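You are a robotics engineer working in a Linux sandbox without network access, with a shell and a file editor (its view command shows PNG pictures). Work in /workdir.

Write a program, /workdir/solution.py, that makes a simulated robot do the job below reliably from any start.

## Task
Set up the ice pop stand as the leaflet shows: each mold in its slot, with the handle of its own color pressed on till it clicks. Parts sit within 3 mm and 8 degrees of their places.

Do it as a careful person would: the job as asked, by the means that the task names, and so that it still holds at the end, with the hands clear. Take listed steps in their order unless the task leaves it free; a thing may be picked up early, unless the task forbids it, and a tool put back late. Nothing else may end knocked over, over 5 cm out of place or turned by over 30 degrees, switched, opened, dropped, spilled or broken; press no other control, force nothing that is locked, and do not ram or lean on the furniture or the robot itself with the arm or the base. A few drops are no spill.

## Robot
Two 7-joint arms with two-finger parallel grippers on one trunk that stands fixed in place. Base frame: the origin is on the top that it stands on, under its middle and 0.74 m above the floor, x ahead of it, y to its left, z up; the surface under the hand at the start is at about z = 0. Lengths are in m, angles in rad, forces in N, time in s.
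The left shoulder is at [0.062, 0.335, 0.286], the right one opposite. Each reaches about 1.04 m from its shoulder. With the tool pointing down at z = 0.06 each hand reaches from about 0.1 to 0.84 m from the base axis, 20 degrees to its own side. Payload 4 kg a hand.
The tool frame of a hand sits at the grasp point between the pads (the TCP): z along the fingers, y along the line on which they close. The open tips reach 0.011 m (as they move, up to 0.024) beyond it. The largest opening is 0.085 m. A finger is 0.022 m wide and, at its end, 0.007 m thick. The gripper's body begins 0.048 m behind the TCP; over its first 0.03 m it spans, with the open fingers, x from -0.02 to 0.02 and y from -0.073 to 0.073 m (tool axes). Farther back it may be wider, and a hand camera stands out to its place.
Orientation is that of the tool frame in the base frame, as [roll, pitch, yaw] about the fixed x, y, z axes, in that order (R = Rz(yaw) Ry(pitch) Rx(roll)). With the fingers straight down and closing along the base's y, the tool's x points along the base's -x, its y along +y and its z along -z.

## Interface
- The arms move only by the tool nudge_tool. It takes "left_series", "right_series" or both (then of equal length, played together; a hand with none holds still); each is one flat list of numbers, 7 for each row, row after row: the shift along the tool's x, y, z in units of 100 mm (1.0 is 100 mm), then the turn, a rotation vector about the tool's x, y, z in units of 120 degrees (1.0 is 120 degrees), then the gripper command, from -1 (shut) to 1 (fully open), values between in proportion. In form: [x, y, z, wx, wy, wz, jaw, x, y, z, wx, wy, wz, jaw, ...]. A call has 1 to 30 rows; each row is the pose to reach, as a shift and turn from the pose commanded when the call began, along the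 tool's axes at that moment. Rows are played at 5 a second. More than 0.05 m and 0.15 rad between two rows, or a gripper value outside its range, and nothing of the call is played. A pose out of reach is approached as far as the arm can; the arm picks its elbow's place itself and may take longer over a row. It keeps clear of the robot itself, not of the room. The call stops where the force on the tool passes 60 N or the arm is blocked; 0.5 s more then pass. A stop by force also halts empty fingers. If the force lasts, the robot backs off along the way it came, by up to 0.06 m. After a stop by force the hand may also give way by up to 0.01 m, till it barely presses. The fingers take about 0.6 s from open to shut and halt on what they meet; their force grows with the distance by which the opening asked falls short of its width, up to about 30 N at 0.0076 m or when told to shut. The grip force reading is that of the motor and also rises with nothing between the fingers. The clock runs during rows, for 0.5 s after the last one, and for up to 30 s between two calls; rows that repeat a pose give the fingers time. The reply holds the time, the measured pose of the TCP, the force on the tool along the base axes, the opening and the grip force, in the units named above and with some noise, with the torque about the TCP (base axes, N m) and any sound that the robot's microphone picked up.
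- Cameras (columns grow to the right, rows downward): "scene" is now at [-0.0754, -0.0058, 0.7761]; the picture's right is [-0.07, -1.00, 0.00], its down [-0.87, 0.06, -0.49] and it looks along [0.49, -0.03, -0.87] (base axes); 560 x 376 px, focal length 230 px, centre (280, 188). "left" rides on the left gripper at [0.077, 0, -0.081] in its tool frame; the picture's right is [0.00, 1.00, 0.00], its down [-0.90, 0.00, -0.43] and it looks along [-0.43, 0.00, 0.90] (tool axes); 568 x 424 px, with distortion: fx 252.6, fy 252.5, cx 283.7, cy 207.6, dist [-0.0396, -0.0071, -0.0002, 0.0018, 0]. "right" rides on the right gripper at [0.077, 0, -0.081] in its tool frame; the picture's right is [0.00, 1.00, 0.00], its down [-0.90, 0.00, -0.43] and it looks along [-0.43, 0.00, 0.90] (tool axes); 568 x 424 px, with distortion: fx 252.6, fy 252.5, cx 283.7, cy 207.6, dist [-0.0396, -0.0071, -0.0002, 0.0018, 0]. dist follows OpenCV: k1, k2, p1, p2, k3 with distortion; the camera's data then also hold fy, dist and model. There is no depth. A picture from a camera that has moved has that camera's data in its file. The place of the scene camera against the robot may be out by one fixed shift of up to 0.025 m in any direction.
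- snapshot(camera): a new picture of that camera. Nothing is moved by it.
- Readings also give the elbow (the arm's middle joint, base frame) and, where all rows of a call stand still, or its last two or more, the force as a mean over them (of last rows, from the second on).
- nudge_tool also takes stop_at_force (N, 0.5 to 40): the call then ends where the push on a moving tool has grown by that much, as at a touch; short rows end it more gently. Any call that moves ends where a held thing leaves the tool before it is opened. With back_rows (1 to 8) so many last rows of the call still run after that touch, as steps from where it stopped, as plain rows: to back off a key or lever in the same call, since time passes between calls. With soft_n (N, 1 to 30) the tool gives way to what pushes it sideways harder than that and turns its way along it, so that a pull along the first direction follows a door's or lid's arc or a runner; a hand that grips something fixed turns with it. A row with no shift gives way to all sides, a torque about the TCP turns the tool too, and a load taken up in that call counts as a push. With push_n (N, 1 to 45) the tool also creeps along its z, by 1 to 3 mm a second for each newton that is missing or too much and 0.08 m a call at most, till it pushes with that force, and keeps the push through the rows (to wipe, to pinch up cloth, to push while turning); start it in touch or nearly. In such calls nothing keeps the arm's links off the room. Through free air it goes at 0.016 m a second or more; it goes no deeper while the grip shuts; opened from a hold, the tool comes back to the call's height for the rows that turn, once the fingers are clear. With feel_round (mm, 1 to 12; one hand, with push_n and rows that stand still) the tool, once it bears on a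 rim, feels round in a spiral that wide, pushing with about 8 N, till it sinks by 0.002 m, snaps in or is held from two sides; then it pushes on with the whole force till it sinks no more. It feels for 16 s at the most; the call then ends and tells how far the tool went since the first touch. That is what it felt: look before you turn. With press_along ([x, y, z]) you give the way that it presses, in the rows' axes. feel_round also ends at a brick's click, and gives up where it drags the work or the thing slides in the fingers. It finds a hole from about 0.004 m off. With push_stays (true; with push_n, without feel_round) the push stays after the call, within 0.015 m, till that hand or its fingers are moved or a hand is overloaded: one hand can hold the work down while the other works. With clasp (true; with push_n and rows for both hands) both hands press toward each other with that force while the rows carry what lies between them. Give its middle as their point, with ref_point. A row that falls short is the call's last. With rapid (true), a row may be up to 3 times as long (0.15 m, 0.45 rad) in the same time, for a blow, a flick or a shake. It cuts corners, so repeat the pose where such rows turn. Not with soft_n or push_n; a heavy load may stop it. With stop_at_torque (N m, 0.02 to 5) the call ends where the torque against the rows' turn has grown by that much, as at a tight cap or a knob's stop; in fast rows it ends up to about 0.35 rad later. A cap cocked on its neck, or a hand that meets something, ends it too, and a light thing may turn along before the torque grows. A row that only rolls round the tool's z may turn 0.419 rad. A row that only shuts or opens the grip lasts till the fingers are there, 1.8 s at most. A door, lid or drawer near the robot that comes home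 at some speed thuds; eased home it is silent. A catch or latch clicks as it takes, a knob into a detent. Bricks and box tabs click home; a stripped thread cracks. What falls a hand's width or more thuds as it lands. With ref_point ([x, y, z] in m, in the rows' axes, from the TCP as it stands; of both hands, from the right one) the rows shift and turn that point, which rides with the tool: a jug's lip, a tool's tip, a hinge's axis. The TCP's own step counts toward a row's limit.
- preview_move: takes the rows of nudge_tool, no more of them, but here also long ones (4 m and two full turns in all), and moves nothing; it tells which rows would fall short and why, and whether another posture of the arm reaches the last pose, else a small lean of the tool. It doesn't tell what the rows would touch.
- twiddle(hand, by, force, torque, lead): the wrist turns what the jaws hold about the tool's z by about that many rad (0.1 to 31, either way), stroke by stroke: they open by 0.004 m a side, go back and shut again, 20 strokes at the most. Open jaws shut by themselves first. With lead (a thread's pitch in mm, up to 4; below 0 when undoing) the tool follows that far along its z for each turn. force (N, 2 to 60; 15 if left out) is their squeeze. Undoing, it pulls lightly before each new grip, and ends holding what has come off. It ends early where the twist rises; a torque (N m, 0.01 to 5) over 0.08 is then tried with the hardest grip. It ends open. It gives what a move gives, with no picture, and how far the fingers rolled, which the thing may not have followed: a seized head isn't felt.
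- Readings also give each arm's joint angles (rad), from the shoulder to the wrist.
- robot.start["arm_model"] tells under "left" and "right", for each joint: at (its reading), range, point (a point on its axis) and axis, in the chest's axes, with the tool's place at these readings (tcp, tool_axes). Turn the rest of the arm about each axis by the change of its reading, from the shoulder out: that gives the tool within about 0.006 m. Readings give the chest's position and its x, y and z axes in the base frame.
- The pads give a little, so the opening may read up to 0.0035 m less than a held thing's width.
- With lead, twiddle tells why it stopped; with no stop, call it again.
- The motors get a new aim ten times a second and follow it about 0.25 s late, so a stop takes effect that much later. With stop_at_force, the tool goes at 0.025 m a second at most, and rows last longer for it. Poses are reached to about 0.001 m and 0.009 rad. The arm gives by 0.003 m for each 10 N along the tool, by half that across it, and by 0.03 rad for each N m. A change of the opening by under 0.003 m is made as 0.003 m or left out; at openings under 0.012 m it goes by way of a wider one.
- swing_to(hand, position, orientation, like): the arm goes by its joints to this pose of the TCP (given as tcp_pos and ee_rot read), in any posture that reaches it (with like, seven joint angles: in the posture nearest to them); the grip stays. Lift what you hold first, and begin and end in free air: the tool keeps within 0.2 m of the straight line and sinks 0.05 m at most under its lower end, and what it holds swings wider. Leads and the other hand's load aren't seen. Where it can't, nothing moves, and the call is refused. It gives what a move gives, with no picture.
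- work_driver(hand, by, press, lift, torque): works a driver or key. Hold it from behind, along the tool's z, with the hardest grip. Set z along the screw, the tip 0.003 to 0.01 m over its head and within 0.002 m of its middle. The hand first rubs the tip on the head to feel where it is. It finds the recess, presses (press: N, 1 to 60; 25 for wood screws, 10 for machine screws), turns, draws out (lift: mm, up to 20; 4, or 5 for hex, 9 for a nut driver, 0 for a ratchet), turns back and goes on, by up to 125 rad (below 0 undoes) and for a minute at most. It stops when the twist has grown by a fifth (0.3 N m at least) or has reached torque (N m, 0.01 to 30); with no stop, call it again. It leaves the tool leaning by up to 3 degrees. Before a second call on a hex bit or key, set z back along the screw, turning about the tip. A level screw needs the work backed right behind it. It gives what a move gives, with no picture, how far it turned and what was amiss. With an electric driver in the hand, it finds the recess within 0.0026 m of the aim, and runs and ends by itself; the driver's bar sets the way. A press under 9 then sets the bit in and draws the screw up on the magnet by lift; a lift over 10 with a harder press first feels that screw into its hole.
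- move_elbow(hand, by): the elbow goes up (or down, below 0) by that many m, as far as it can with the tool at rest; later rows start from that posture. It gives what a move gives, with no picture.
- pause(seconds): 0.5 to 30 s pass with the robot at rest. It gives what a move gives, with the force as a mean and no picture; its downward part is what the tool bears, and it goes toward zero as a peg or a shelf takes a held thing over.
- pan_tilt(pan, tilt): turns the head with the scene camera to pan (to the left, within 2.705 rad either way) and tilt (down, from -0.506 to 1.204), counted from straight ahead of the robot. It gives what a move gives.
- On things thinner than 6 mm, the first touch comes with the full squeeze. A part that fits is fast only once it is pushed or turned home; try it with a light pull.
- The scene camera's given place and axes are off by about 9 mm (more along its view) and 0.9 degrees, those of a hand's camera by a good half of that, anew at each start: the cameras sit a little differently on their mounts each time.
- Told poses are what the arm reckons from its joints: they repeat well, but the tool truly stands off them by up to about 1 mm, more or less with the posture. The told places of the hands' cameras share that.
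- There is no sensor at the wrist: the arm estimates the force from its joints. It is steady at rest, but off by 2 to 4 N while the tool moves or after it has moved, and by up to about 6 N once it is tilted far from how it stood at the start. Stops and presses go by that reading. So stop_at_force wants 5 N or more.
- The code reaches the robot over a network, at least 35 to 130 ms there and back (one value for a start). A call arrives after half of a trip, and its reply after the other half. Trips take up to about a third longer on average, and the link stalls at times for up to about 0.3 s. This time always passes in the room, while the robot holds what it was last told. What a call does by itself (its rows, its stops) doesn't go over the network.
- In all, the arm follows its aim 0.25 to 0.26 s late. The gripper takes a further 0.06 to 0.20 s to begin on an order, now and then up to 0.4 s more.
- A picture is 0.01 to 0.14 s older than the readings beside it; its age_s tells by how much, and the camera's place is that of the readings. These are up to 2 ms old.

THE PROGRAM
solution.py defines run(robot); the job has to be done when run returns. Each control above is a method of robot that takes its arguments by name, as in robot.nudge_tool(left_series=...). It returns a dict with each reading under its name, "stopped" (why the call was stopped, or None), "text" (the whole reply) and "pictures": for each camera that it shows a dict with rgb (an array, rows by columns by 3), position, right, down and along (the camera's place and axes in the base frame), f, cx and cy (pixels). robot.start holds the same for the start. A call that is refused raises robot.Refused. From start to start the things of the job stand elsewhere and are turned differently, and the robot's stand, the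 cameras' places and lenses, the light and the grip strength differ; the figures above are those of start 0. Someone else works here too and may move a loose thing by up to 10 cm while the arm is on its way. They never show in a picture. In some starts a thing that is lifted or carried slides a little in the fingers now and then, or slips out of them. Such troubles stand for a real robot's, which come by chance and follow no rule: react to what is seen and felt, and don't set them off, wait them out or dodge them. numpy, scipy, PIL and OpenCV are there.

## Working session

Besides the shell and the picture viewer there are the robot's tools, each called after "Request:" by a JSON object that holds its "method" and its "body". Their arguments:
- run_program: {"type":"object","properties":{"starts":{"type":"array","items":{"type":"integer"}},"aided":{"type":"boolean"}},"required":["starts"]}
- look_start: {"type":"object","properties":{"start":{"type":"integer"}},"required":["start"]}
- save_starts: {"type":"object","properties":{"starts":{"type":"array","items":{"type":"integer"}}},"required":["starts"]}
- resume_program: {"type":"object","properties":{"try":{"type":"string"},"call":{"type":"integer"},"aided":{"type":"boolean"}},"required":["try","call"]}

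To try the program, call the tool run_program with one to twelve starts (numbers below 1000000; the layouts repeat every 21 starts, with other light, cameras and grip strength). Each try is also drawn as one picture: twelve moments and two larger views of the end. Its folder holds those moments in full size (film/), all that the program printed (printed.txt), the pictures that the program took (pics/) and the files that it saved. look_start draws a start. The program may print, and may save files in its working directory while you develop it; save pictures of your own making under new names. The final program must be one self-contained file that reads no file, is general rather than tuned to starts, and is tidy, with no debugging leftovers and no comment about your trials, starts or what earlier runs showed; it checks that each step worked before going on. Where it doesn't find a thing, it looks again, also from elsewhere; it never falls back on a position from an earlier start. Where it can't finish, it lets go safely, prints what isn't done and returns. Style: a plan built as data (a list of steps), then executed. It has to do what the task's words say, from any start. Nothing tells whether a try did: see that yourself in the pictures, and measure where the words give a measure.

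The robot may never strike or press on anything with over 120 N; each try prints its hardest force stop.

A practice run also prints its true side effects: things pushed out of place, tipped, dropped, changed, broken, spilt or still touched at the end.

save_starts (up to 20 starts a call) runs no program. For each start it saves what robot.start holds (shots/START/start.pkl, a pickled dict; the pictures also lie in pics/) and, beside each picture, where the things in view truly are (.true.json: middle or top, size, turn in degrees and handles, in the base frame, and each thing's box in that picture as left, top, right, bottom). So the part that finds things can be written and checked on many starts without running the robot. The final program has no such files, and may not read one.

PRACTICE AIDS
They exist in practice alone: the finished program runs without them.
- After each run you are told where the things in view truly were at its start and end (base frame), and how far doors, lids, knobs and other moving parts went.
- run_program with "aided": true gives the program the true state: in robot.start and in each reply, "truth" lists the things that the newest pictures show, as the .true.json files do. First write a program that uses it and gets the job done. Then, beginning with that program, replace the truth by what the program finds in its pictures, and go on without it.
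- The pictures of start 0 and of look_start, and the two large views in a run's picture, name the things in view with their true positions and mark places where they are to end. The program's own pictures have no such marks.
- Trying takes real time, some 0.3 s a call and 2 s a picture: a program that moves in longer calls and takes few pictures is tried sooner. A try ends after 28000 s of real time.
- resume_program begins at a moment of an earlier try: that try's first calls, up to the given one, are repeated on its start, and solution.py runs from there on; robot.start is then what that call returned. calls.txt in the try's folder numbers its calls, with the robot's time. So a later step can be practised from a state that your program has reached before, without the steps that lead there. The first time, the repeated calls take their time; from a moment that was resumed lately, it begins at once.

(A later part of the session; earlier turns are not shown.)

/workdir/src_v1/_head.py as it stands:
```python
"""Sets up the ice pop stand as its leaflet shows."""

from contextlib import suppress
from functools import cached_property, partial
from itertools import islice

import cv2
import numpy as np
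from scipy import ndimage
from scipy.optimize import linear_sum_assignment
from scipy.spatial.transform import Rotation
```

```bash
cd /workdir && cat src/_head.py src/a_math.py src/b_shapes.py src/c_kin.py src/d_arm.py
```

```text
"""Sets up the ice pop stand as its leaflet shows."""

from collections import Counter, namedtuple
from contextlib import suppress
from functools import cache, cached_property, partial
from itertools import islice

import cv2
import numpy as np
from scipy import ndimage
from scipy.optimize import linear_sum_assignment
from scipy.spatial.transform import Rotation
# ---------------------------------------------------------------- geometry

MM = 0.001
X, Y, Z = np.eye(3)
RANDOM = np.random.default_rng(0)


class Trouble(Exception):
    """A step did not work out; it may be tried again after another look."""


class Refusal(Trouble):
    """The robot would not carry out a call."""


def unit(v):
    return v / np.maximum(np.linalg.norm(v, axis=-1, keepdims=True), 1e-12)


def frame(R=np.eye(3), p=(0, 0, 0)):
    """Homogeneous transforms from rotations and positions (both may be batches)."""
    R, p = np.asarray(R, float), np.asarray(p, float)
    T = np.zeros(np.broadcast_shapes(R.shape[:-2], p.shape[:-1]) + (4, 4))
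    T[..., :3, :3], T[..., :3, 3], T[..., 3, 3] = R, p, 1
    return T


def shift(p):
    return frame(p=p)


def turn(w):
    """Rotation matrices from rotation vectors."""
    w = np.asarray(w, float)
    return Rotation.from_rotvec(w.reshape(-1, 3)).as_matrix().reshape(w.shape + (3,))


def spin(axis, degrees):
    return frame(turn(np.multiply.outer(np.radians(degrees), axis)))


def rotvec(R):
    R = R[..., :3, :3]
    return Rotation.from_matrix(R.reshape(-1, 3, 3)).as_rotvec().reshape(R.shape[:-1])


def nudged(T, step):
    """T shifted by step[:3] and turned about its own origin by step[3:], in the outer frame."""
    return frame(turn(step[..., 3:]) @ T[..., :3, :3], T[..., :3, 3] + step[..., :3])


def difference(A, B):
    """The step that takes A to B."""
    w = rotvec(B[..., :3, :3] @ np.swapaxes(A[..., :3, :3], -1, -2))
    return np.concatenate([B[..., :3, 3] - A[..., :3, 3], w], -1)


def apart(A, B):
    """Distance (m) and angle (degrees) between two poses."""
    d = difference(A, B)
    return np.linalg.norm(d[..., :3], axis=-1), np.degrees(np.linalg.norm(d[..., 3:], axis=-1))


def inv(T):
    R = np.swapaxes(T[..., :3, :3], -1, -2)
    return frame(R, -(R @ T[..., :3, 3:])[..., 0])


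def carry(T, P):
    """Points P (n, 3) through the transforms T."""
    return P @ np.swapaxes(T[..., :3, :3], -1, -2) + T[..., None, :3, 3]


def grid(*axes):
    return np.stack(np.meshgrid(*axes, indexing="ij"), -1).reshape(-1, len(axes))


def wrap(angle):
    return (angle + np.pi) % (2 * np.pi) - np.pi


FLIP = spin(Z, 180)
DOWN = spin(Y, 180)
# ---------------------------------------------------------------- shapes

class Solids:
    """A set of boxes with rounded edges: poses, half sizes and rounding radii."""

    def __init__(self, T, half, radius):
        self.T, self.half, self.radius = T, half, radius

    @staticmethod
    def boxes(*spans):
        """From spans (x0, x1, y0, y1, z0, z1) in mm."""
        s = np.sort(np.array(spans, float).reshape(-1, 3, 2)) * MM
        return Solids(shift(s.mean(2)), np.diff(s)[..., 0] / 2, np.zeros(len(s)))

    @staticmethod
    def rod(a, b, radius):
        z = unit(b - a + 1e-9 * Z)
        x = unit(np.cross(z, X if abs(z[0]) < 0.7 else Y))
        T = frame(np.c_[x, np.cross(z, x), z], (a + b) / 2)
        return Solids(T[None], Z[None] * np.linalg.norm(b - a) / 2, np.array([radius]))

    @staticmethod
    def join(sets):
        sets = [Solids.boxes(), *sets]
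        return Solids(*(np.concatenate([getattr(s, k) for s in sets]) for k in ("T", "half", "radius")))

    def __add__(self, other):
        return Solids.join([self, other])

    def __getitem__(self, keep):
        return Solids(self.T[keep], self.half[keep], self.radius[keep])

    def at(self, T):
        return Solids(T @ self.T, self.half, self.radius)

    def local(self, P):
        R, p = self.T[:, :3, :3], self.T[:, :3, 3]
        return (P @ R.transpose(1, 2, 0).reshape(3, -1)).reshape(len(P), 3, len(p)) - np.einsum("bi,bij->jb", p, R)

    def gaps(self, P):
        """Signed distance of each point from each box."""
        d = np.abs(self.local(P)) - self.half.T
        return np.sqrt((np.maximum(d, 0) ** 2).sum(1)) + np.minimum(d.max(1), 0) - self.radius

    def distance(self, P, within=0.03):
        """Distance of the points (..., 3) from the nearest box; exact up to `within`."""
        flat = P.reshape(-1, 3)
        result = np.full(len(flat), float(within))
        cells = np.floor(flat / 0.08).astype(int) @ [1, 1000, 1000000] if len(flat) > 3000 else np.zeros(len(flat))
        order = np.argsort(cells, kind="stable")
        for group in np.split(order, np.flatnonzero(np.diff(cells[order])) + 1) if len(flat) else ():
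            low, high = flat[group].min(0), flat[group].max(0)
            near = self.gaps((low + high)[None] / 2)[0] < np.linalg.norm(high - low) / 2 + within
            if near.any():
                result[group] = np.minimum(self[near].gaps(flat[group]).min(1), within)
        return result.reshape(P.shape[:-1])

    def hide(self, eye, P, grow=0.0):
        """Whether each point is hidden from the eye by a box."""
        start, half = self.local(eye[None]), self.half.T + self.radius + grow
        ray = self.local(P) - start + 1e-12
        a, b = (-half - start) / ray, (half - start) / ray
        enter, leave = np.minimum(a, b).max(1), np.maximum(a, b).min(1)
        return ((enter < leave) & (enter < 1) & (enter > 0)).any(1)

    def skin(self, spacing):
        """Points on the faces of the boxes."""
        points = []
        for T, half, step in zip(self.T, self.half, np.broadcast_to(spacing, len(self.T))):
            g = grid(*(np.linspace(-1, 1, int(np.ceil(2 * h / step)) + 1) for h in half))
            points.append(carry(T, g[np.abs(g).max(1) > 0.999] * half))
        return np.vstack(points)


def loft(*sections):
    """Corners of a convex body through rounded rectangles (half x, half y, corner radius, z), in mm."""
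    angle = np.radians(np.add.outer([0, 90, 180, 270], [0, 30, 60, 90])).ravel()
    sx, sy = np.repeat([[1, -1, -1, 1], [1, 1, -1, -1]], 4, axis=1)
    return MM * np.vstack([np.c_[sx * (a - r) + r * np.cos(angle), sy * (b - r) + r * np.sin(angle), z + 0 * angle]
                           for a, b, r, z in sections])


def finger_tip(gap):
    """How far the finger tips reach beyond the TCP at this opening."""
    return np.sqrt(0.057 ** 2 - (gap / 2 - 0.0063) ** 2) - 0.033


def hand_solids(gap):
    """The gripper and its camera in the tool frame; the two pads come first."""
    g, t = gap / 2 / MM, finger_tip(gap) / MM
    finger = [(11, g, g + 7, t - 38, t), (8, g + 7, g + 13, t - 42, t - 6), (19.5, g + 1, g + 31, t - 58, t - 41),
              (19.5, g - 3, max(g + 32, 50), t - 74, t - 58), (19.5, 20, max(g + 32, 64), -92, t - 74)]
    spans = [(-x, x, side * y0, side * y1, z0, z1) for x, y0, y1, z0, z1 in finger for side in (1, -1)]
    return Solids.boxes(*spans, (-20, 20, -42, 42, -100, -48), (-36, 36, -36, 36, -200, -99),
                        (-60, -28, -14, 14, -122, -82), (28, 76, -47, 47, -176, -131), (36, 100, -14, 14, -124, -82))


def hand_points(gap, coarse=False):
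    return hand_solids(gap).skin(0.04 if coarse else MM * np.r_[[5.5] * 4, 11, 11, [20] * 9])


FULL_GAP = 0.0852
TRUNK = Solids.rod(0 * Z, 0.85 * Z, 0.052)
# ---------------------------------------------------------------- kinematics

class Chain:
    """Forward and inverse kinematics of one arm, from the robot's own arm model."""

    ROLLS = np.array([0, -0.45, 0.45, -0.9, 0.9, -1.35, 1.35])

    def __init__(self, model, chest):
        self.low, self.high = np.array(model["range"]).T
        self.axis = unit(np.array(model["axis"]) @ chest[:3, :3].T)
        self.point = carry(chest, np.array(model["point"]))
        self.tool = chest @ frame(Rotation.from_matrix(np.array(model["tool_axes"]).T).as_matrix(), model["tcp"])
        self.point, self.axis, self.tool = self.forward(-np.array(model["at"]))
        self.shoulder = np.r_[self.point[0, :2], self.point[1, 2]]
        self.upper, self.lower, self.reach = np.diff(np.r_[self.point[1::2, 2], self.tool[2, 3]])

    def forward(self, q):
        """Joint points, joint axes and tool pose for joint angles q (..., 7)."""
        R, p = np.eye(3), np.zeros(3)
        points, axes = np.empty(q.shape + (3,)), np.empty(q.shape + (3,))
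        for j, (axis, point) in enumerate(zip(self.axis, self.point)):
            points[..., j, :], axes[..., j, :] = R @ point + p, R @ axis
            K, a = np.cross(np.eye(3), axis), q[..., j, None, None]
            R = R @ (np.eye(3) + np.sin(a) * K + (1 - np.cos(a)) * (K @ K))
            p = points[..., j, :] - R @ point
        return points, axes, frame(R, p) @ self.tool

    def follow(self, q, T, rounds=3):
        """The least joint motion from q that brings the tool to T, and whether it gets there."""
        for k in range(rounds + 1):
            points, axes, tool = self.forward(q)
            error = difference(tool, T)
            if k == rounds:
                return q, (np.abs(error) < [MM, MM, MM, 0.005, 0.005, 0.005]).all(-1) & (self.slack(q) > 0.05)
            J = np.concatenate([np.cross(axes, tool[..., None, :3, 3] - points), axes], -1)
            step = J @ np.linalg.solve(np.swapaxes(J, -1, -2) @ J + 1e-4 * np.eye(6), error[..., None])
            q = q + np.clip(step[..., 0], -0.3, 0.3)

    def slack(self, q):
        return np.minimum(q - self.low, self.high - q).min(-1)

    def postures(self, T):
        """Elbow-up solutions for the poses T (n, 4, 4): index of the pose and joint angles of each."""
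        if not len(T):
            return np.zeros(0, int), np.zeros((0, 7))
        index, roll, side = grid(np.arange(len(T)), self.ROLLS, [1, -1]).T
        index = index.astype(int)
        w = T[index, :3, 3] - self.reach * T[index, :3, 2] - self.shoulder
        bend = ((w ** 2).sum(1) - self.upper ** 2 - self.lower ** 2) / (2 * self.upper * self.lower)
        elbow = np.arccos(np.clip(bend, -1, 1))
        vx, vy = self.lower * np.sin(elbow) * [np.cos(roll), np.sin(roll)]
        vz = self.upper + self.lower * np.cos(elbow)
        rise = w[:, 2] / np.hypot(vx, vz)
        lean = np.arccos(np.clip(rise, -1, 1)) - np.arctan2(vx, vz)
        swivel = np.arctan2(w[:, 1], w[:, 0]) - np.arctan2(vy, vx * np.cos(lean) + vz * np.sin(lean))
        arm = turn(np.outer(swivel, Z)) @ turn(np.outer(lean, Y)) @ turn(np.outer(roll, Z)) @ turn(np.outer(elbow, Y))
        M = np.swapaxes(arm, 1, 2) @ T[index, :3, :3] @ self.tool[:3, :3].T
        wrist = (np.arctan2(side * M[:, 1, 2], side * M[:, 0, 2]), side * np.arccos(np.clip(M[:, 2, 2], -1, 1)),
                 np.arctan2(side * M[:, 2, 1], -side * M[:, 2, 0]))
        q = wrap(np.stack([swivel, lean, roll, elbow, *wrist], 1)) * np.sign(self.axis.sum(1))
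        keep = (np.abs(bend) < 0.97) & (np.abs(rise) < 1) & (self.slack(q) > 0.03)
        if not keep.any():
            return index[keep], q[keep]
        q, good = self.follow(q[keep], T[index[keep]])
        return index[keep][good], q[good]
# ---------------------------------------------------------------- one arm

class Arm:
    """Collision checks, routes and motions of one arm."""

    # Balls along upper arm, forearm and wrist: (link, share of its length, radius).
    BALLS = np.array([(0, .15, .062), (0, .3, .052), (0, .45, .05), (0, .6, .05), (0, .75, .056), (0, .88, .064),
                      (0, 1, .068), (1, .17, .062), (1, .34, .052), (1, .5, .046), (1, .67, .044), (1, .84, .052),
                      (1, 1, .056), (2, .15, .052), (2, .3, .044)])
    EFFORT = np.array([1.0, 1.2, 0.7, 0.8, 0.4, 0.5, 0.25])

    def __init__(self, name, link):
        self.name, self.link, self.other = name, link, None
        chest = frame(np.array(link.reading["chest axes"]).T, link.reading["chest position"])
        self.chain = Chain(link.reading["arm_model"][name], chest)
        top = self.chain.shoulder
        self.column = Solids.rod(top * [1, 1, 0], top, 0.048) + Solids.rod(top - 0.05 * Z, top, 0.066)
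        self.stump = self.column + Solids.rod(top, top + 0.15 * Z, 0.055)
        self.camera = Camera(name)
        self.mount = inv(self.pose) @ told_pose(link.reading["pictures"][name])
        self.jaw = 2 * self.gap / FULL_GAP - 1
        self.load, self.hold, self.way_back = None, None, []

    def read(self, key):
        return np.array(self.link.reading[f"{self.name}_{key}"], float)

    @property
    def q(self):
        return self.read("joint angles")

    @property
    def gap(self):
        return float(np.clip(self.read("finger_gap"), 0, FULL_GAP))

    @property
    def pose(self):
        return frame(Rotation.from_euler("xyz", self.read("ee_rot")).as_matrix(), self.read("tcp_pos"))

    def body(self, q=None):
        """The whole arm, fingers first, as it stands or in the posture q."""
        points, _, tool = self.chain.forward(self.q if q is None else q)
        shoulder, elbow, wrist = points[1::2]
        tool = self.pose if q is None else tool
        rods = [(shoulder, elbow, 0.055), (elbow, elbow, 0.068), (elbow, wrist, 0.05), (wrist, wrist, 0.056),
                (wrist, wrist + 0.12 * tool[:3, 2], 0.044)]
        return Solids.join([hand_solids(self.gap).at(tool), self.column] + [Solids.rod(*rod) for rod in rods])

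    def solids(self, q=None):
        """The arm and what it holds."""
        tool = self.pose if q is None else self.chain.forward(q)[2]
        return self.body(q) if self.load is None else self.body(q) + self.load.kind.solids.at(tool @ self.hold)

    def cargo(self):
        """Points on the hand and on what it holds, in the tool frame."""
        points = hand_points(self.gap, coarse=True)
        return points if self.load is None else np.vstack([points, carry(self.hold, self.load.kind.skin)])

    def room(self, q, world, cargo):
        """Free space (up to 0.03 m) round the arm and the given tool-frame points in the postures q (n, 7)."""
        points, _, tool = self.chain.forward(q)
        knots = np.concatenate([points[:, 1::2], tool[:, None, :3, 3]], 1)
        link, share, radius = self.BALLS.T
        link = link.astype(int)
        balls = knots[:, link] + share[:, None] * (knots[:, link + 1] - knots[:, link])
        hand = carry(tool, cargo)
        free = [world.distance(balls, 0.1) - radius, self.column.distance(balls[:, 8:], 0.1) - radius[8:],
                (world + self.column).distance(hand)]
        outer, size = np.concatenate([balls[:, 12:], hand], 1), np.r_[radius[12:], np.zeros(len(cargo))]
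        along = unit(knots[:, 1] - knots[:, 0])[:, None]
        rel = outer - knots[:, :1]
        rel = rel - along * np.clip((rel * along).sum(2, keepdims=True), 0, self.chain.upper)
        free.append(np.linalg.norm(rel, axis=2) - size - 0.055)
        return np.concatenate(free, 1).min(1)

    def strain(self, q):
        """A cost for postures near joint limits, with a straight wrist or with the elbow far out."""
        slack = np.minimum(q - self.chain.low, self.chain.high - q)
        return (3 * np.maximum(0.35 - slack, 0).sum(-1) + np.maximum(0.35 - np.abs(q[..., 5]), 0)
                + 0.25 * np.abs(q[..., 2]) + 0.4 * (q[..., 5] < 0))

    def travel(self, q, start=None):
        return np.linalg.norm((q - (self.q if start is None else start)) * self.EFFORT, axis=-1)

    def choices(self, poses, costs, world, need=0.015):
        """Free postures for the poses, cheapest first, each with the index of its pose."""
        index, q = self.chain.postures(poses)
        order = np.argsort(costs[index] + self.strain(q) + 0.5 * self.travel(q))
        cargo = self.cargo()
        for some in np.array_split(order, len(order) // 40 + 1) if len(order) else ():
            for k in some[self.room(q[some], world, cargo) > need]:
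                yield index[k], q[k]

    def ways(self, poses, costs, backs, world, need=0.008):
        """For the poses, cheapest first: their index and free postures from the shift `backs` away up to them."""
        for k, q in islice(self.choices(poses, costs, world, need), 150):
            path = self.trace(q, shift(backs[k]) @ poses[k], world, need)
            if path is not None:
                yield k, np.vstack([path[::-1], q])

    def route(self, goal, world):
        """Postures that lead to the goal by straight, free lines in joint space."""
        start, cargo = self.q, self.cargo()
        ends = np.array([start, goal])
        tight = np.minimum(self.room(ends, world, cargo) - 2 * MM, 0.02)

        def free(a, b):
            q = np.linspace(a, b, int(self.travel(b, a) / 0.03) + 2)
            need = np.min([t + 0.04 * self.travel(q, end) for t, end in zip(tight, ends)], 0)
            return all((self.room(q[k::4], world, cargo) >= np.minimum(need[k::4], 0.02)).all()
                       for k in (2, 0, 1, 3) if k < len(q))

        if free(start, goal):
            return [goal]
        trees = [[[start]], [[goal]]]
        for k in range(240):
            grow, meet = trees[k % 2], trees[1 - k % 2]
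            aim = start + RANDOM.random() * (goal - start) + RANDOM.normal(size=7) * (0.2 + k / 300) - [0, 0.2, 0, 0.2, 0, 0, 0]
            aim = np.clip(aim, self.chain.low + 0.15, self.chain.high - 0.15)
            if self.room(aim[None], world, cargo)[0] < 0.02:
                continue
            branch = min(grow, key=lambda b: self.travel(aim, b[-1]))
            if not free(branch[-1], aim):
                continue
            grow.append(branch + [aim])
            for mate in sorted(meet, key=lambda b: self.travel(aim, b[-1]))[:2]:
                if free(aim, mate[-1]):
                    path = (grow[-1] + mate[::-1])[::1 if k % 2 == 0 else -1]
                    short, i = [], 0
                    while i < len(path) - 1:
                        i = next(j for j in range(len(path) - 1, i, -1) if j == i + 1 or free(path[i], path[j]))
                        short.append(path[i])
                    return short
        raise Trouble(f"no free route for the {self.name} arm")

    def trace(self, q, T, world, need=0.008, cargo=None):
        """The postures on the tool's straight way from the posture q to T; None unless it is free and within reach."""
        start = self.chain.forward(q)[2]
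        step = difference(start, T)
        count = int(np.max(np.abs(step) / [0.025, 0.025, 0.025, 0.15, 0.15, 0.15])) + 1
        path = []
        for k in range(1, count + 1):
            q, reached = self.chain.follow(q, nudged(start, step * k / count), 2)
            if not reached:
                return None
            path.append(q)
        path = np.array(path)
        return path if self.room(path, world, self.cargo() if cargo is None else cargo).min() > need else None

    def go(self, goal, world):
        """Moves to the posture in legs, over each of which the tool stays close to a straight line."""
        path = self.route(goal, world)
        while path and self.travel(path[-1]) > 0.002:
            start = self.q
            line = self.chain.forward(np.linspace(start, path[0], 13))[2][:, :3, 3]
            bow = np.linalg.norm(line - np.linspace(line[0], line[-1], 13), axis=1).max()
            points, _, T = self.chain.forward(path[0])
            if bow > 0.12 or line[:, 2].min() < min(line[0, 2], line[-1, 2]) - 0.03 or not self.swing(path[0]):
                if self.travel(path[0]) > 0.2:
                    path.insert(0, (start + path[0]) / 2)
                    continue
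                self.slide(T)
            if self.link.stopped or np.linalg.norm(self.chain.forward(self.q)[0] - points, axis=1).max() > 0.06:
                raise Trouble(f"the {self.name} arm did not arrive")
            path.pop(0)

    def swing(self, q):
        """Swings to the posture, unless the robot refuses that."""
        T = self.chain.forward(q)[2]
        with suppress(Refusal):
            self.command("swing_to", hand=self.name, position=T[:3, 3].tolist(), like=q.tolist(),
                         orientation=Rotation.from_matrix(T[:3, :3]).as_euler("xyz").tolist())
            return True
        return False

    def slide(self, T, pace=0.02, rest=0, **options):
        """Moves the tool straight to T, by `pace` a row; returns why it was stopped, if it was."""
        step = difference(np.eye(4), inv(self.pose) @ T)
        count = int(max(np.linalg.norm(step[:3]) / pace, np.linalg.norm(step[3:]) / 0.1)) + 1
        if count + rest > 30:
            return self.slide(self.pose @ nudged(np.eye(4), step / 2), pace, **options) or self.slide(T, pace, rest, **options)
        share = np.minimum(np.arange(1, count + rest + 1) / count, 1)
        rows = np.c_[np.outer(share, step / np.repeat([0.1, np.radians(120)], 3)), np.full(len(share), self.jaw)]
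        self.command("nudge_tool", **{f"{self.name}_series": rows.ravel().tolist()}, **options)
        return self.link.stopped

    def set_gap(self, gap):
        """Drives the fingers to this opening (0 shuts them with full force)."""
        self.jaw = float(np.clip(2 * gap / FULL_GAP - 1, -1, 1))
        self.command("nudge_tool", **{f"{self.name}_series": [0, 0, 0, 0, 0, 0, self.jaw] * 3})

    def command(self, name, **arguments):
        """A call to the robot, after which both hands must still hold what they held."""
        self.link.call(name, **arguments)
        for arm in (self, self.other):
            if arm.load is not None and arm.gap < MM:
                part = arm.load
                part.lose()
                raise Trouble(f"the {part.name} slipped out of the hand")

    def take(self, part, hold):
        if part.holder is not None:
            part.holder.load = None
        self.load, self.hold, part.holder, part.installed = part, hold, self, False

    def release(self):
        """Opens the fingers just enough to come clear of what they hold."""
        if self.load is not None:
            part = self.load
            part.place, part.holder, self.load = part.pose, None, None
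        self.set_gap(self.gap + 0.012)


class Link:
    """The calls to the robot, its newest readings, and the clicks it has heard."""

    def __init__(self, robot):
        self.robot, self.reading, self.stopped, self.clicks = robot, dict(robot.start), None, 0

    def call(self, name, **arguments):
        try:
            reply = getattr(self.robot, name)(**arguments)
        except self.robot.Refused as why:
            raise Refusal(f"{name} was refused: {why}")
        self.reading.update(reply)
        self.stopped = reply["stopped"]
        self.clicks += any(sound in str(reply.get("heard")) for sound in ("snap", "click"))
        return reply
```

```bash
cd /workdir && cat src/e_view.py src/f_stand.py src/g_fixtures.py src/h_colour.py src/h_kinds.py
```

```text
# ---------------------------------------------------------------- pictures

class Camera:
    """What has been learnt about one camera: its offset from its told place, and its white."""

    def __init__(self, name):
        self.name, self.fix, self.white = name, np.eye(4), np.ones(3)


def told_pose(picture):
    axes = Rotation.from_matrix(np.c_[picture["right"], picture["down"], picture["along"]])
    return frame(axes.as_matrix(), picture["position"])


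class View:
    """A picture freed of lens distortion, with the robot as it stood when it was taken."""

    def __init__(self, picture, camera, robot, tools):
        self.camera, self.robot, self.tools = camera, robot, tools
        self.K = np.array([[picture["f"], 0, picture["cx"]], [0, picture.get("fy", picture["f"]), picture["cy"]], Z])
        self.rgb = cv2.undistort(picture["rgb"], self.K, np.array(picture.get("dist", np.zeros(5)))) / np.float32(255)
        self.size = np.array(self.rgb.shape[1::-1])
        self.told = told_pose(picture)
        self.pale = cv2.GaussianBlur(self.rgb.min(2), (0, 0), 0.6)

    @property
    def pose(self):
        return self.told @ self.camera.fix

    @property
    def eye(self):
        return self.pose[:3, 3]

    @cached_property
    def paint(self):
        return paints(self.rgb, self.camera.white)

    @cached_property
    def veil(self):
        """The pixels in which the robot hides the table."""
        uv = grid(np.arange(2, self.size[1], 5), np.arange(2, self.size[0], 5))[:, ::-1]
        rays = self.rays(uv)
        ends = self.eye + rays * np.minimum(self.eye[2] / np.maximum(-rays[:, 2:], 0.01), 1)
        coarse = self.robot.hide(self.eye, ends, MM).reshape(len(range(2, self.size[1], 5)), -1)
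        return cv2.resize(coarse.astype(np.uint8), tuple(self.size), interpolation=cv2.INTER_NEAREST) > 0

    def rays(self, uv):
        return unit(np.c_[uv, np.ones(len(uv))] @ np.linalg.inv(self.K).T @ self.pose[:3, :3].T)

    def project(self, P, T=np.eye(4), pose=None):
        """Pixels of the points P of a body at T; T and the camera's pose may be batches."""
        h = carry(frame(self.K) @ inv(self.pose if pose is None else pose) @ T, P)
        return np.where(h[..., 2:] > 0.01, h[..., :2] / np.maximum(h[..., 2:], 0.01), -1000.0)

    def within(self, uv, border=3):
        return ((uv >= border) & (uv < self.size - 1 - border)).all(-1)

    def shows(self, P, blockers=Solids.boxes()):
        """Whether the points lie in the picture with nothing in front of them."""
        return self.within(self.project(P)) & ~(self.robot + blockers).hide(self.eye, P, MM)

    def pick(self, image, uv):
        """The nearest pixels."""
        u, v = np.moveaxis(np.clip(uv + 0.5, 0, self.size - 1).astype(int), -1, 0)
        return image[v, u]

    @staticmethod
    def scan(image, uv, normals, offsets):
        """Profiles of the image through the pixels uv along the normals."""
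        lines = (uv[:, None] + offsets[:, None] * normals[:, None]).astype(np.float32)
        if not len(lines):
            return np.zeros(lines.shape[:2] + image.shape[2:])
        return cv2.remap(image, lines, None, cv2.INTER_LINEAR, borderMode=cv2.BORDER_REPLICATE)


def solve(misses, spread, step, slack):
    """Robust least squares: the step, about as large as `spread` at most, that makes the misses (pixels) small."""
    size = len(spread)
    for _ in range(4):
        r = misses(step + np.vstack([np.zeros(size), 1e-6 * np.eye(size)]))
        J = (r[1:] - r[0]) / 1e-6 * spread[:, None]
        weighted = J / (1 + (r[0] / slack) ** 2) / (2 * slack) ** 2
        step = step - spread * np.linalg.solve(weighted @ J.T + np.eye(size), weighted @ r[0] + step / spread)
    return step


class Marks:
    """Edges found in one view: points of a body, and where the picture shows them."""

    def __init__(self, view, points, normals, pixels, found):
        self.view, self.sought = view, len(found)
        self.points, self.normals, self.pixels = points[found], normals[found], pixels[found]

    def misses(self, T, pose=None):
        return ((self.view.project(self.points, T, pose) - self.pixels) * self.normals).sum(-1)


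class Fit:
    """A pose fitted to the edges that `measure` finds; a held body's pose is in its holder's tool frame."""

    def __init__(self, start, views, measure, spread, reaches, holder=None):
        anchors = [np.eye(4) if holder is None else view.tools[holder.name] for view in views]

        def misses(step):
            return np.concatenate([m.misses(A @ nudged(start, step)) for m, A in zip(self.marks, anchors)], -1)

        step = np.zeros(6)
        for reach in reaches:
            self.marks = [measure(view, A @ nudged(start, step), reach) for view, A in zip(views, anchors)]
            step = solve(misses, spread, step, max(0.5, reach / 4))
        self.pose = nudged(start, step)
        self.sought = np.array([m.sought for m in self.marks])
        self.hits = np.array([(np.abs(m.misses(A @ self.pose)) < 1.3).sum() for m, A in zip(self.marks, anchors)])
        self.support = self.hits.sum() / (self.sought.sum() + 10)
        self.merit = self.hits.sum() * self.support ** 2
        self.refuted = self.sought[-1] > 25 and self.hits[-1] < 0.3 * self.sought[-1]
        self.good = self.support > 0.5 and not self.refuted


FLAT = np.array([0.02, 0.02, 1e-5, 1e-5, 1e-5, 0.2])


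def placed(places):
    """Poses on the table from (x, y, degrees); at 0 degrees a thing's x points to the robot's right."""
    places = np.asarray(places, float)
    return shift(places * [1, 1, 0]) @ spin(Z, places[..., 2] - 90)


def place_of(T):
    return np.array([T[0, 3], T[1, 3], np.degrees(np.arctan2(T[1, 1], T[0, 1]))])


def best_place(score, middle, reach, step):
    """The pose on the table with the highest score, sought from coarse to fine, and that score."""
    middle, reach, step = np.array([middle, reach, step], float)
    for _ in range(3):
        places = middle + grid(*(np.arange(-r, r + s / 2, s) for r, s in zip(reach, step)))
        values = np.concatenate([score(placed(some)) for some in np.array_split(places, len(places) // 2000 + 1)])
        middle, reach, step = places[values.argmax()], step, step / 3
    return placed(middle), values.max()


def outline(half_x, half_y, z, spacing, corner=5):
    """Points (m) along the sides of a rectangle given in mm, and their outward normals."""
    rows = [(t, s * half_y, z, 0, s, 0) for s in (1, -1)
            for t in np.linspace(corner - half_x, half_x - corner, int(2 * half_x / spacing) + 1)]
    rows += [(s * half_x, t, z, s, 0, 0) for s in (1, -1)
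             for t in np.linspace(corner - half_y, half_y - corner, int(2 * half_y / spacing) + 1)]
    rows = np.array(rows, float)
    return rows[:, :3] * MM, rows[:, 3:]


def white_edges(view, T, reach, points, outward, blockers=Solids.boxes()):
    """Where a flat white face ends near the points of its outline."""
    shown = view.shows(carry(T, points), blockers) & view.shows(carry(T, points - 3 * MM * outward), blockers)
    points, outward = points[shown], outward[shown]
    uv, rows = view.project(points, T), np.arange(len(points))
    normals = unit(view.project(points + MM * np.cross(Z, outward), T) - uv)[:, ::-1] * [-1, 1]
    offsets = np.arange(-reach - 1, reach + 1.1, 0.25)
    profile = view.scan(view.pale, uv, normals, offsets)
    fall = profile[:, :-8] - profile[:, 8:]
    white = profile[:, :-8] > 0.75 * profile.max(1, keepdims=True)
    best = (np.minimum(fall, 0.3) * white + 0.1 * fall).argmax(1)
    peak = np.maximum(fall - 0.5 * fall[rows, best, None], 0) * (np.abs(np.arange(fall.shape[1]) - best[:, None]) < 7)
    offset = peak @ offsets[4:-4] / (peak.sum(1) + 1e-9)
    return Marks(view, points, normals, uv + offset[:, None] * normals, fall[rows, best] > 0.04)
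# ---------------------------------------------------------------- the stand

class Stand:
    """The stand: x along its rows to the right, y from its front row to its back row, z up from the table."""

    TOP = 0.048
    SLOTS = np.array([(x, y, 0) for y in (31, -31) for x in (-72, 0, 72)]) * MM
    BODY = Solids.boxes(*((-117, 117, a, b, 0, 48) for a, b in ((-60, -43), (-19, 19), (43, 60))),
                        *((a, b, -60, 60, 0, 48) for a, b in ((-117, -94), (-50, -22), (22, 50), (94, 117))))
    RIM, HOLE = outline(117, 60, 48, 5), outline(21.65, 11.95, 48, 4)
    EDGES = np.vstack([RIM[0], (SLOTS[:, None] + HOLE[0]).reshape(-1, 3)])
    OUTWARD = np.vstack([RIM[1], np.tile(-HOLE[1], (6, 1))])

    @classmethod
    def match(cls, view, middle, reach, patches=()):
        """A rough pose from the white top with its darker holes, and from `patches` (colour, points) on it."""
        points, outward = cls.EDGES[::6], cls.OUTWARD[::6] * 7 * MM
        pale = cv2.GaussianBlur(view.pale, (0, 0), 1.0)

        def score(T):
            inner, outer = view.project(points - outward, T), view.project(points + outward, T)
            step = (view.pick(pale, inner) - view.pick(pale, outer)) * (view.within(inner) & view.within(outer))
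            painted = sum(view.pick(view.paint[colour], view.project(P, T)).mean(-1) for colour, P in patches)
            return np.clip(step, -0.2, 0.2).mean(-1) / 0.2 + painted / 6

        return best_place(score, (*middle, 0), (*reach, 36), (0.008, 0.008, 6))

    @classmethod
    def edges(cls, view, T, reach, blockers=Solids.boxes()):
        return white_edges(view, T, reach, cls.EDGES, cls.OUTWARD, blockers)

    @classmethod
    def calibrate(cls, views, middle):
        """Finds the camera's true place on its mount, and the stand, from views of the empty stand."""
        camera = views[0].camera
        camera.fix = np.eye(4)
        loose = np.array([0.02, 0.02, 0.02, 0.05, 0.05, 0.2])
        fits = [Fit(cls.match(view, middle, (0.13, 0.13))[0], [view], cls.edges, loose, (8, 6, 4, 3, 2)) for view in views]
        start = placed(place_of(fits[-1].pose))
        marks = [fit.marks[0] for fit in fits]

        def misses(step):
            fix, T = nudged(np.eye(4), step[..., :6]), nudged(start, step[..., 6:])
            return [m.misses(T, m.view.told @ fix) for m in marks]

        step = np.zeros(12)
        for slack in (12, 4, 1.5, 0.5):
            step = solve(lambda s: np.concatenate(misses(s), -1), np.r_[[0.008] * 3, [0.015] * 3, FLAT], step, slack)
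        camera.fix, T = nudged(np.eye(4), step[:6]), nudged(start, step[6:])
        agreement = [(np.abs(r) < 1.3).sum() / (m.sought + 10) for r, m in zip(misses(step), marks)]
        camera.white = cls.white(views, T)
        return T, np.array(agreement)

    @classmethod
    def white(cls, views, T):
        """The colour in which the views show its white top."""
        top = cls.EDGES - 4 * MM * cls.OUTWARD
        return np.median(np.vstack([view.pick(view.rgb, view.project(top, T)) for view in views]), 0).clip(0.1)
# ---------------------------------------------------------------- table, trays and leaflet

def match_table(view):
    """The pose of the wooden top, which is more strongly tinted than all round it."""
    points, outward = outline(550, 380, 0, 30)
    tint = cv2.GaussianBlur(1 - view.rgb.min(2) / (view.rgb.max(2) + 0.02), (0, 0), 1.0)

    def score(T):
        pairs = [[view.project(points + s * d * outward, T) for s in (-1, 1)] for d in (0.012, 0.03)]
        steps = [(view.pick(tint, inner) - view.pick(tint, outer)) * view.within(outer) for inner, outer in pairs]
        return np.clip(steps, -0.2, 0.2).mean((0, 2)) / 0.2

    return best_place(score, (0.33, 0, 0), (0.12, 0.2, 4), (0.01, 0.01, 2))


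def tray_solids(posts):
    """A tray with its rim and six posts (for handles) or collars (for molds)."""
    a, b, height = (9.5, 5.5, 36) if posts else (23, 13, 12)
    return Solids.boxes((-135, 135, -85, 85, 0, 4), (-135, -131, -85, 85, 0, 14), (131, 135, -85, 85, 0, 14),
                        (-135, 135, -85, -81, 0, 14), (-135, 135, 81, 85, 0, 14),
                        *((x - a, x + a, y - b, y + b, 0, height) for x in (-88, 0, 88) for y in (-42, 42)))


def match_tray(views, middle):
    """The pose of a grey tray on the wood."""
    points, outward = outline(135, 85, 14, 14)
    tints = [np.minimum(1 - view.rgb.min(2) / (view.rgb.max(2) + 0.02), 0.5) for view in views]
    tints = [np.where(view.veil, np.nan, cv2.GaussianBlur(tint, (0, 0), 1.0)) for view, tint in zip(views, tints)]

    def score(T, gaps):
        steps = []
        for view, tint in zip(views, tints):
            inner, outer = (view.project(points + gap * outward, T) for gap in gaps)
            step = np.clip(view.pick(tint, outer) - view.pick(tint, inner), -0.25, 0.25)
            steps.append(np.nan_to_num(step) * view.within(inner) * view.within(outer))
        return np.mean(steps, (0, 2)) / 0.25

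    T, value = best_place(partial(score, gaps=(-0.008, 0.014)), (*middle, 0), (0.12, 0.12, 30), (0.012, 0.012, 6))
    return best_place(partial(score, gaps=(-0.002, 0.002)), place_of(T), (0.012, 0.012, 4), (0.003, 0.003, 1))[0], value


class Leaflet:
    """The leaflet, a tent of card; its panel "from above" shows which colour goes in which slot."""

    FACE = shift((0, -0.093, 0)) @ spin(X, 70)
    PATCHES = np.array([(x, y, 0) for y in (82, 47) for x in (82, 123, 164)]) * MM
    BODY = (Solids.boxes((-210, 210, 0, 284, -6, 1)).at(FACE) + Solids.boxes((-210, 210, 0, 284, -6, 1)).at(FLIP @ FACE)
            + Solids.boxes((-210, 210, -45, 45, 0, 130)))

    @classmethod
    def read(cls, view, middle):
        """Its pose, the colours of the slots, and how sure the least sure of them is."""
        paint = np.stack([view.paint[colour] for colour in COLOURS], -1)
        painted = paint.max(2)
        inside = carry(cls.FACE, (cls.PATCHES[:, None] + grid([-9, 0, 9], [-4, 4], [0]) * MM).reshape(-1, 3))
        between = carry(cls.FACE, np.vstack([cls.PATCHES + [0, s * 0.0175, 0] for s in (1, -1)]
                                            + [cls.PATCHES + [s * 0.0205, 0, 0] for s in (1, -1)]))

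        def shares(T):
            return view.pick(paint, view.project(inside, T)).reshape(T.shape[:-2] + (6, 6, 6)).mean(-2)

        def score(T):
            share = shares(T)
            return share.max(-1).mean(-1) + share.max(-2).mean(-1) - view.pick(painted, view.project(between, T)).mean(-1)

        T = best_place(score, (*middle, 0), (0.08, 0.18, 24), (0.007, 0.007, 8))[0]
        share = shares(T)
        slots, colours = linear_sum_assignment(-share)
        return T, [COLOURS[k] for k in colours], share[slots, colours].min()

    @classmethod
    def align(cls, T, views, blockers):
        """Its pose from the edges of the card."""
        points, outward = outline(210, 142, 0, 8)
        points = points + 0.142 * Y
        edges = partial(white_edges, points=points[points[:, 1] < 0.15], outward=outward[points[:, 1] < 0.15], blockers=blockers)
        fit = Fit(T @ cls.FACE, views, edges, FLAT, (14, 10, 6, 4, 3))
        note("leaflet aligned", place_of(T) * [1e3, 1e3, 1], place_of(fit.pose @ inv(cls.FACE)) * [1e3, 1e3, 1], fit.hits, fit.sought)
        return fit.pose @ inv(cls.FACE) if fit.support > 0.35 else T
# ---------------------------------------------------------------- colours

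COLOURS = ("red", "orange", "yellow", "green", "blue", "purple")


def paints(rgb, white):
    """For each colour, how much every pixel looks like it: 0 to 1, with 0.5 at the border of the class."""
    glare = np.interp((rgb[..., 0] > 0.98).mean(), [0.03, 0.2], [0, 1])
    rgb = cv2.GaussianBlur(rgb, (0, 0), 0.7) * (white.max() / white).astype(np.float32)
    hue, tint, light = np.moveaxis(cv2.cvtColor(rgb, cv2.COLOR_RGB2HSV), -1, 0)
    tint = tint * light / (light + 0.02)
    redness = rgb[..., 0] - rgb[..., 1]

    def band(low, high, soft):
        return ((high - low) / 2 - np.abs((hue - (low + high) / 2 + 180) % 360 - 180)) / soft

    # The wood has the hue of the orange parts, but less tint and, at its reddest, less red over green.
    wood = redness[(band(22, 40, 1) > 0) & (tint > 0.4) & (tint < 0.64)]
    reddest = np.percentile(wood, 98) if len(wood) > 5000 else 0.3
    vivid = np.maximum((tint - 0.72) / 0.14, (redness - np.minimum(0.47 * light + 0.01, max(reddest, 0.22) + 0.035)) / 0.1)
    bright_yellow = np.minimum((hue - 45) / 12, (tint - 0.35 - 0.25 * glare) / 0.3)
    margins = {"red": (band(-18, 11, 10), (tint - 0.4) / 0.3),
               "orange": (band(11, 36, 8), vivid),
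               "yellow": (band(36, 70, 10), np.maximum((tint - 0.68) / 0.2, bright_yellow)),
               "green": (band(75, 150, 30), (tint - 0.25) / 0.3),
               "blue": (band(190, 245, 25), (tint - 0.25) / 0.3),
               "purple": (band(250, 335, 30), (tint - 0.22) / 0.3)}
    return {name: np.clip(0.5 + np.minimum(*pair), 0, 1).astype(np.float32) for name, pair in margins.items()}
# ---------------------------------------------------------------- molds and handles

class Kind:
    """The shape of a part about its middle (z up when installed, x along its width) and the ways to grip it.

    Sizes are in mm, heights from the part's lower end. A pinch is (closing axis, height, width, depths of
    the finger tips beyond that height, rolls about the part's z that the pads can even out, cost, whether
    the part can be installed with it). `pauses` are the heights over its seat at which the part is looked
    at on its way in.
    """

    def __init__(self, name, length, hulls, boxes, pinches, pauses):
        self.name, self.pauses = name, np.array(pauses) * MM
        middle = Z * length / 2 * MM
        self.hulls = [loft(*sections) - middle for sections in hulls]
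        self.solids = Solids.boxes(*boxes).at(shift(-middle))
        self.skin = self.solids.skin(0.012)
        corners = np.vstack([hull[1::4] for hull in self.hulls])
        self.cloud = np.vstack([corners * [0.85, 0.8, 0.98], np.outer(np.linspace(-0.8, 0.8, 9), middle)])
        self.core = self.cloud * [0.7, 0.7, 0.9]
        columns = []
        for axis, height, width, depths, rolls, cost, final in pinches:
            lean, depth, side, roll, play = grid(np.arange(-168, 181, 12), depths, [0, 180], rolls, [10, 5]).T
            hold = inv(shift(height * MM * Z - middle) @ spin(axis, lean) @ spin(Z, side + 90 * axis[0]) @ DOWN
                       @ shift(np.outer(depth * MM - finger_tip(width * MM), Z)))
            costs = cost + (max(depths) - depth) / 8 + np.abs(roll) / 6 + 0.8 * (10 - play)
            fits = final & (np.abs(lean) < 40)
            columns.append((spin(Z, roll) @ inv(hold), hold, np.full(len(hold), width * MM), (width + play) * MM,
                            costs + np.where(fits, np.abs(lean) / 30, 0), fits))
        self.grasps, self.holds, self.widths, self.openings, self.costs, self.final = map(np.concatenate, zip(*columns))


MOLD = Kind("mold", 82,
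            hulls=[[(18.5, 8.5, 3, 0), (23, 13, 5, 82)]],
            boxes=[(-20, 20, -10, 10, 0, 28), (-21.5, 21.5, -11.5, 11.5, 28, 55), (-23, 23, -13, 13, 55, 82)],
            pinches=[(Y, 74, 26, [14], [0], 0, True), (X, 74, 46, [14], [0], 1, True),
                     *((X, z, 38 + z / 9, [2, 5, 8, 12], [0, -12, 12], abs(z - 32) / 30, False) for z in (4, 18, 32, 46, 60, 76)),
                     *((Y, z, 18 + z / 9, [2, 8, 14], [0], abs(z - 32) / 30, False) for z in (4, 18, 32, 46, 60, 76))],
            pauses=[49])
HANDLE = Kind("handle", 102,
              hulls=[[(4, 1.5, 1, 0), (6, 2, 1.5, 4), (6, 2, 1.5, 50)],
                     [(17.5, 8, 3, 49), (19.5, 9.5, 3, 51), (19.5, 9.5, 3, 56)],
                     [(25, 15, 3, 55), (27, 17, 3, 61)],
                     [(8, 4.75, 4, 60), (11.5, 5.3, 4, 90), (10.5, 5.3, 4, 97.5), (6, 4, 2, 102)]],
              boxes=[(-6, 6, -2, 2, 0, 49), (-19.5, 19.5, -9.5, 9.5, 49, 55), (-27, 27, -17, 17, 55, 61),
                     (-9.5, 9.5, -5, 5, 61, 78), (-11.5, 11.5, -5.3, 5.3, 78, 102)],
              pinches=[(Y, 86, 10.6, [16, 19], [0], 0, True), (X, 86, 23, [16, 19], [0], 2.5, True),
                       (X, 57, 54, [2, 7, 12], [0], 0, False), (Y, 57, 34, [2, 7, 12], [0], 0, False),
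                       *((X, z, 12, [3, 5, 7, 10], [0, -15, 15], (40 - z) / 25, False) for z in (4, 12, 22, 31)),
                       *((Y, z, 4, [3, 5, 7, 10], [0], (40 - z) / 25, False) for z in (4, 12, 22, 31)),
                       *((X, z, 23, [0, 3, 6], [0], 1, False) for z in (78, 94)),
                       *((Y, z, 10.6, [0, 5, 10], [0], 1, False) for z in (78, 94))],
              pauses=[65, 16])
```

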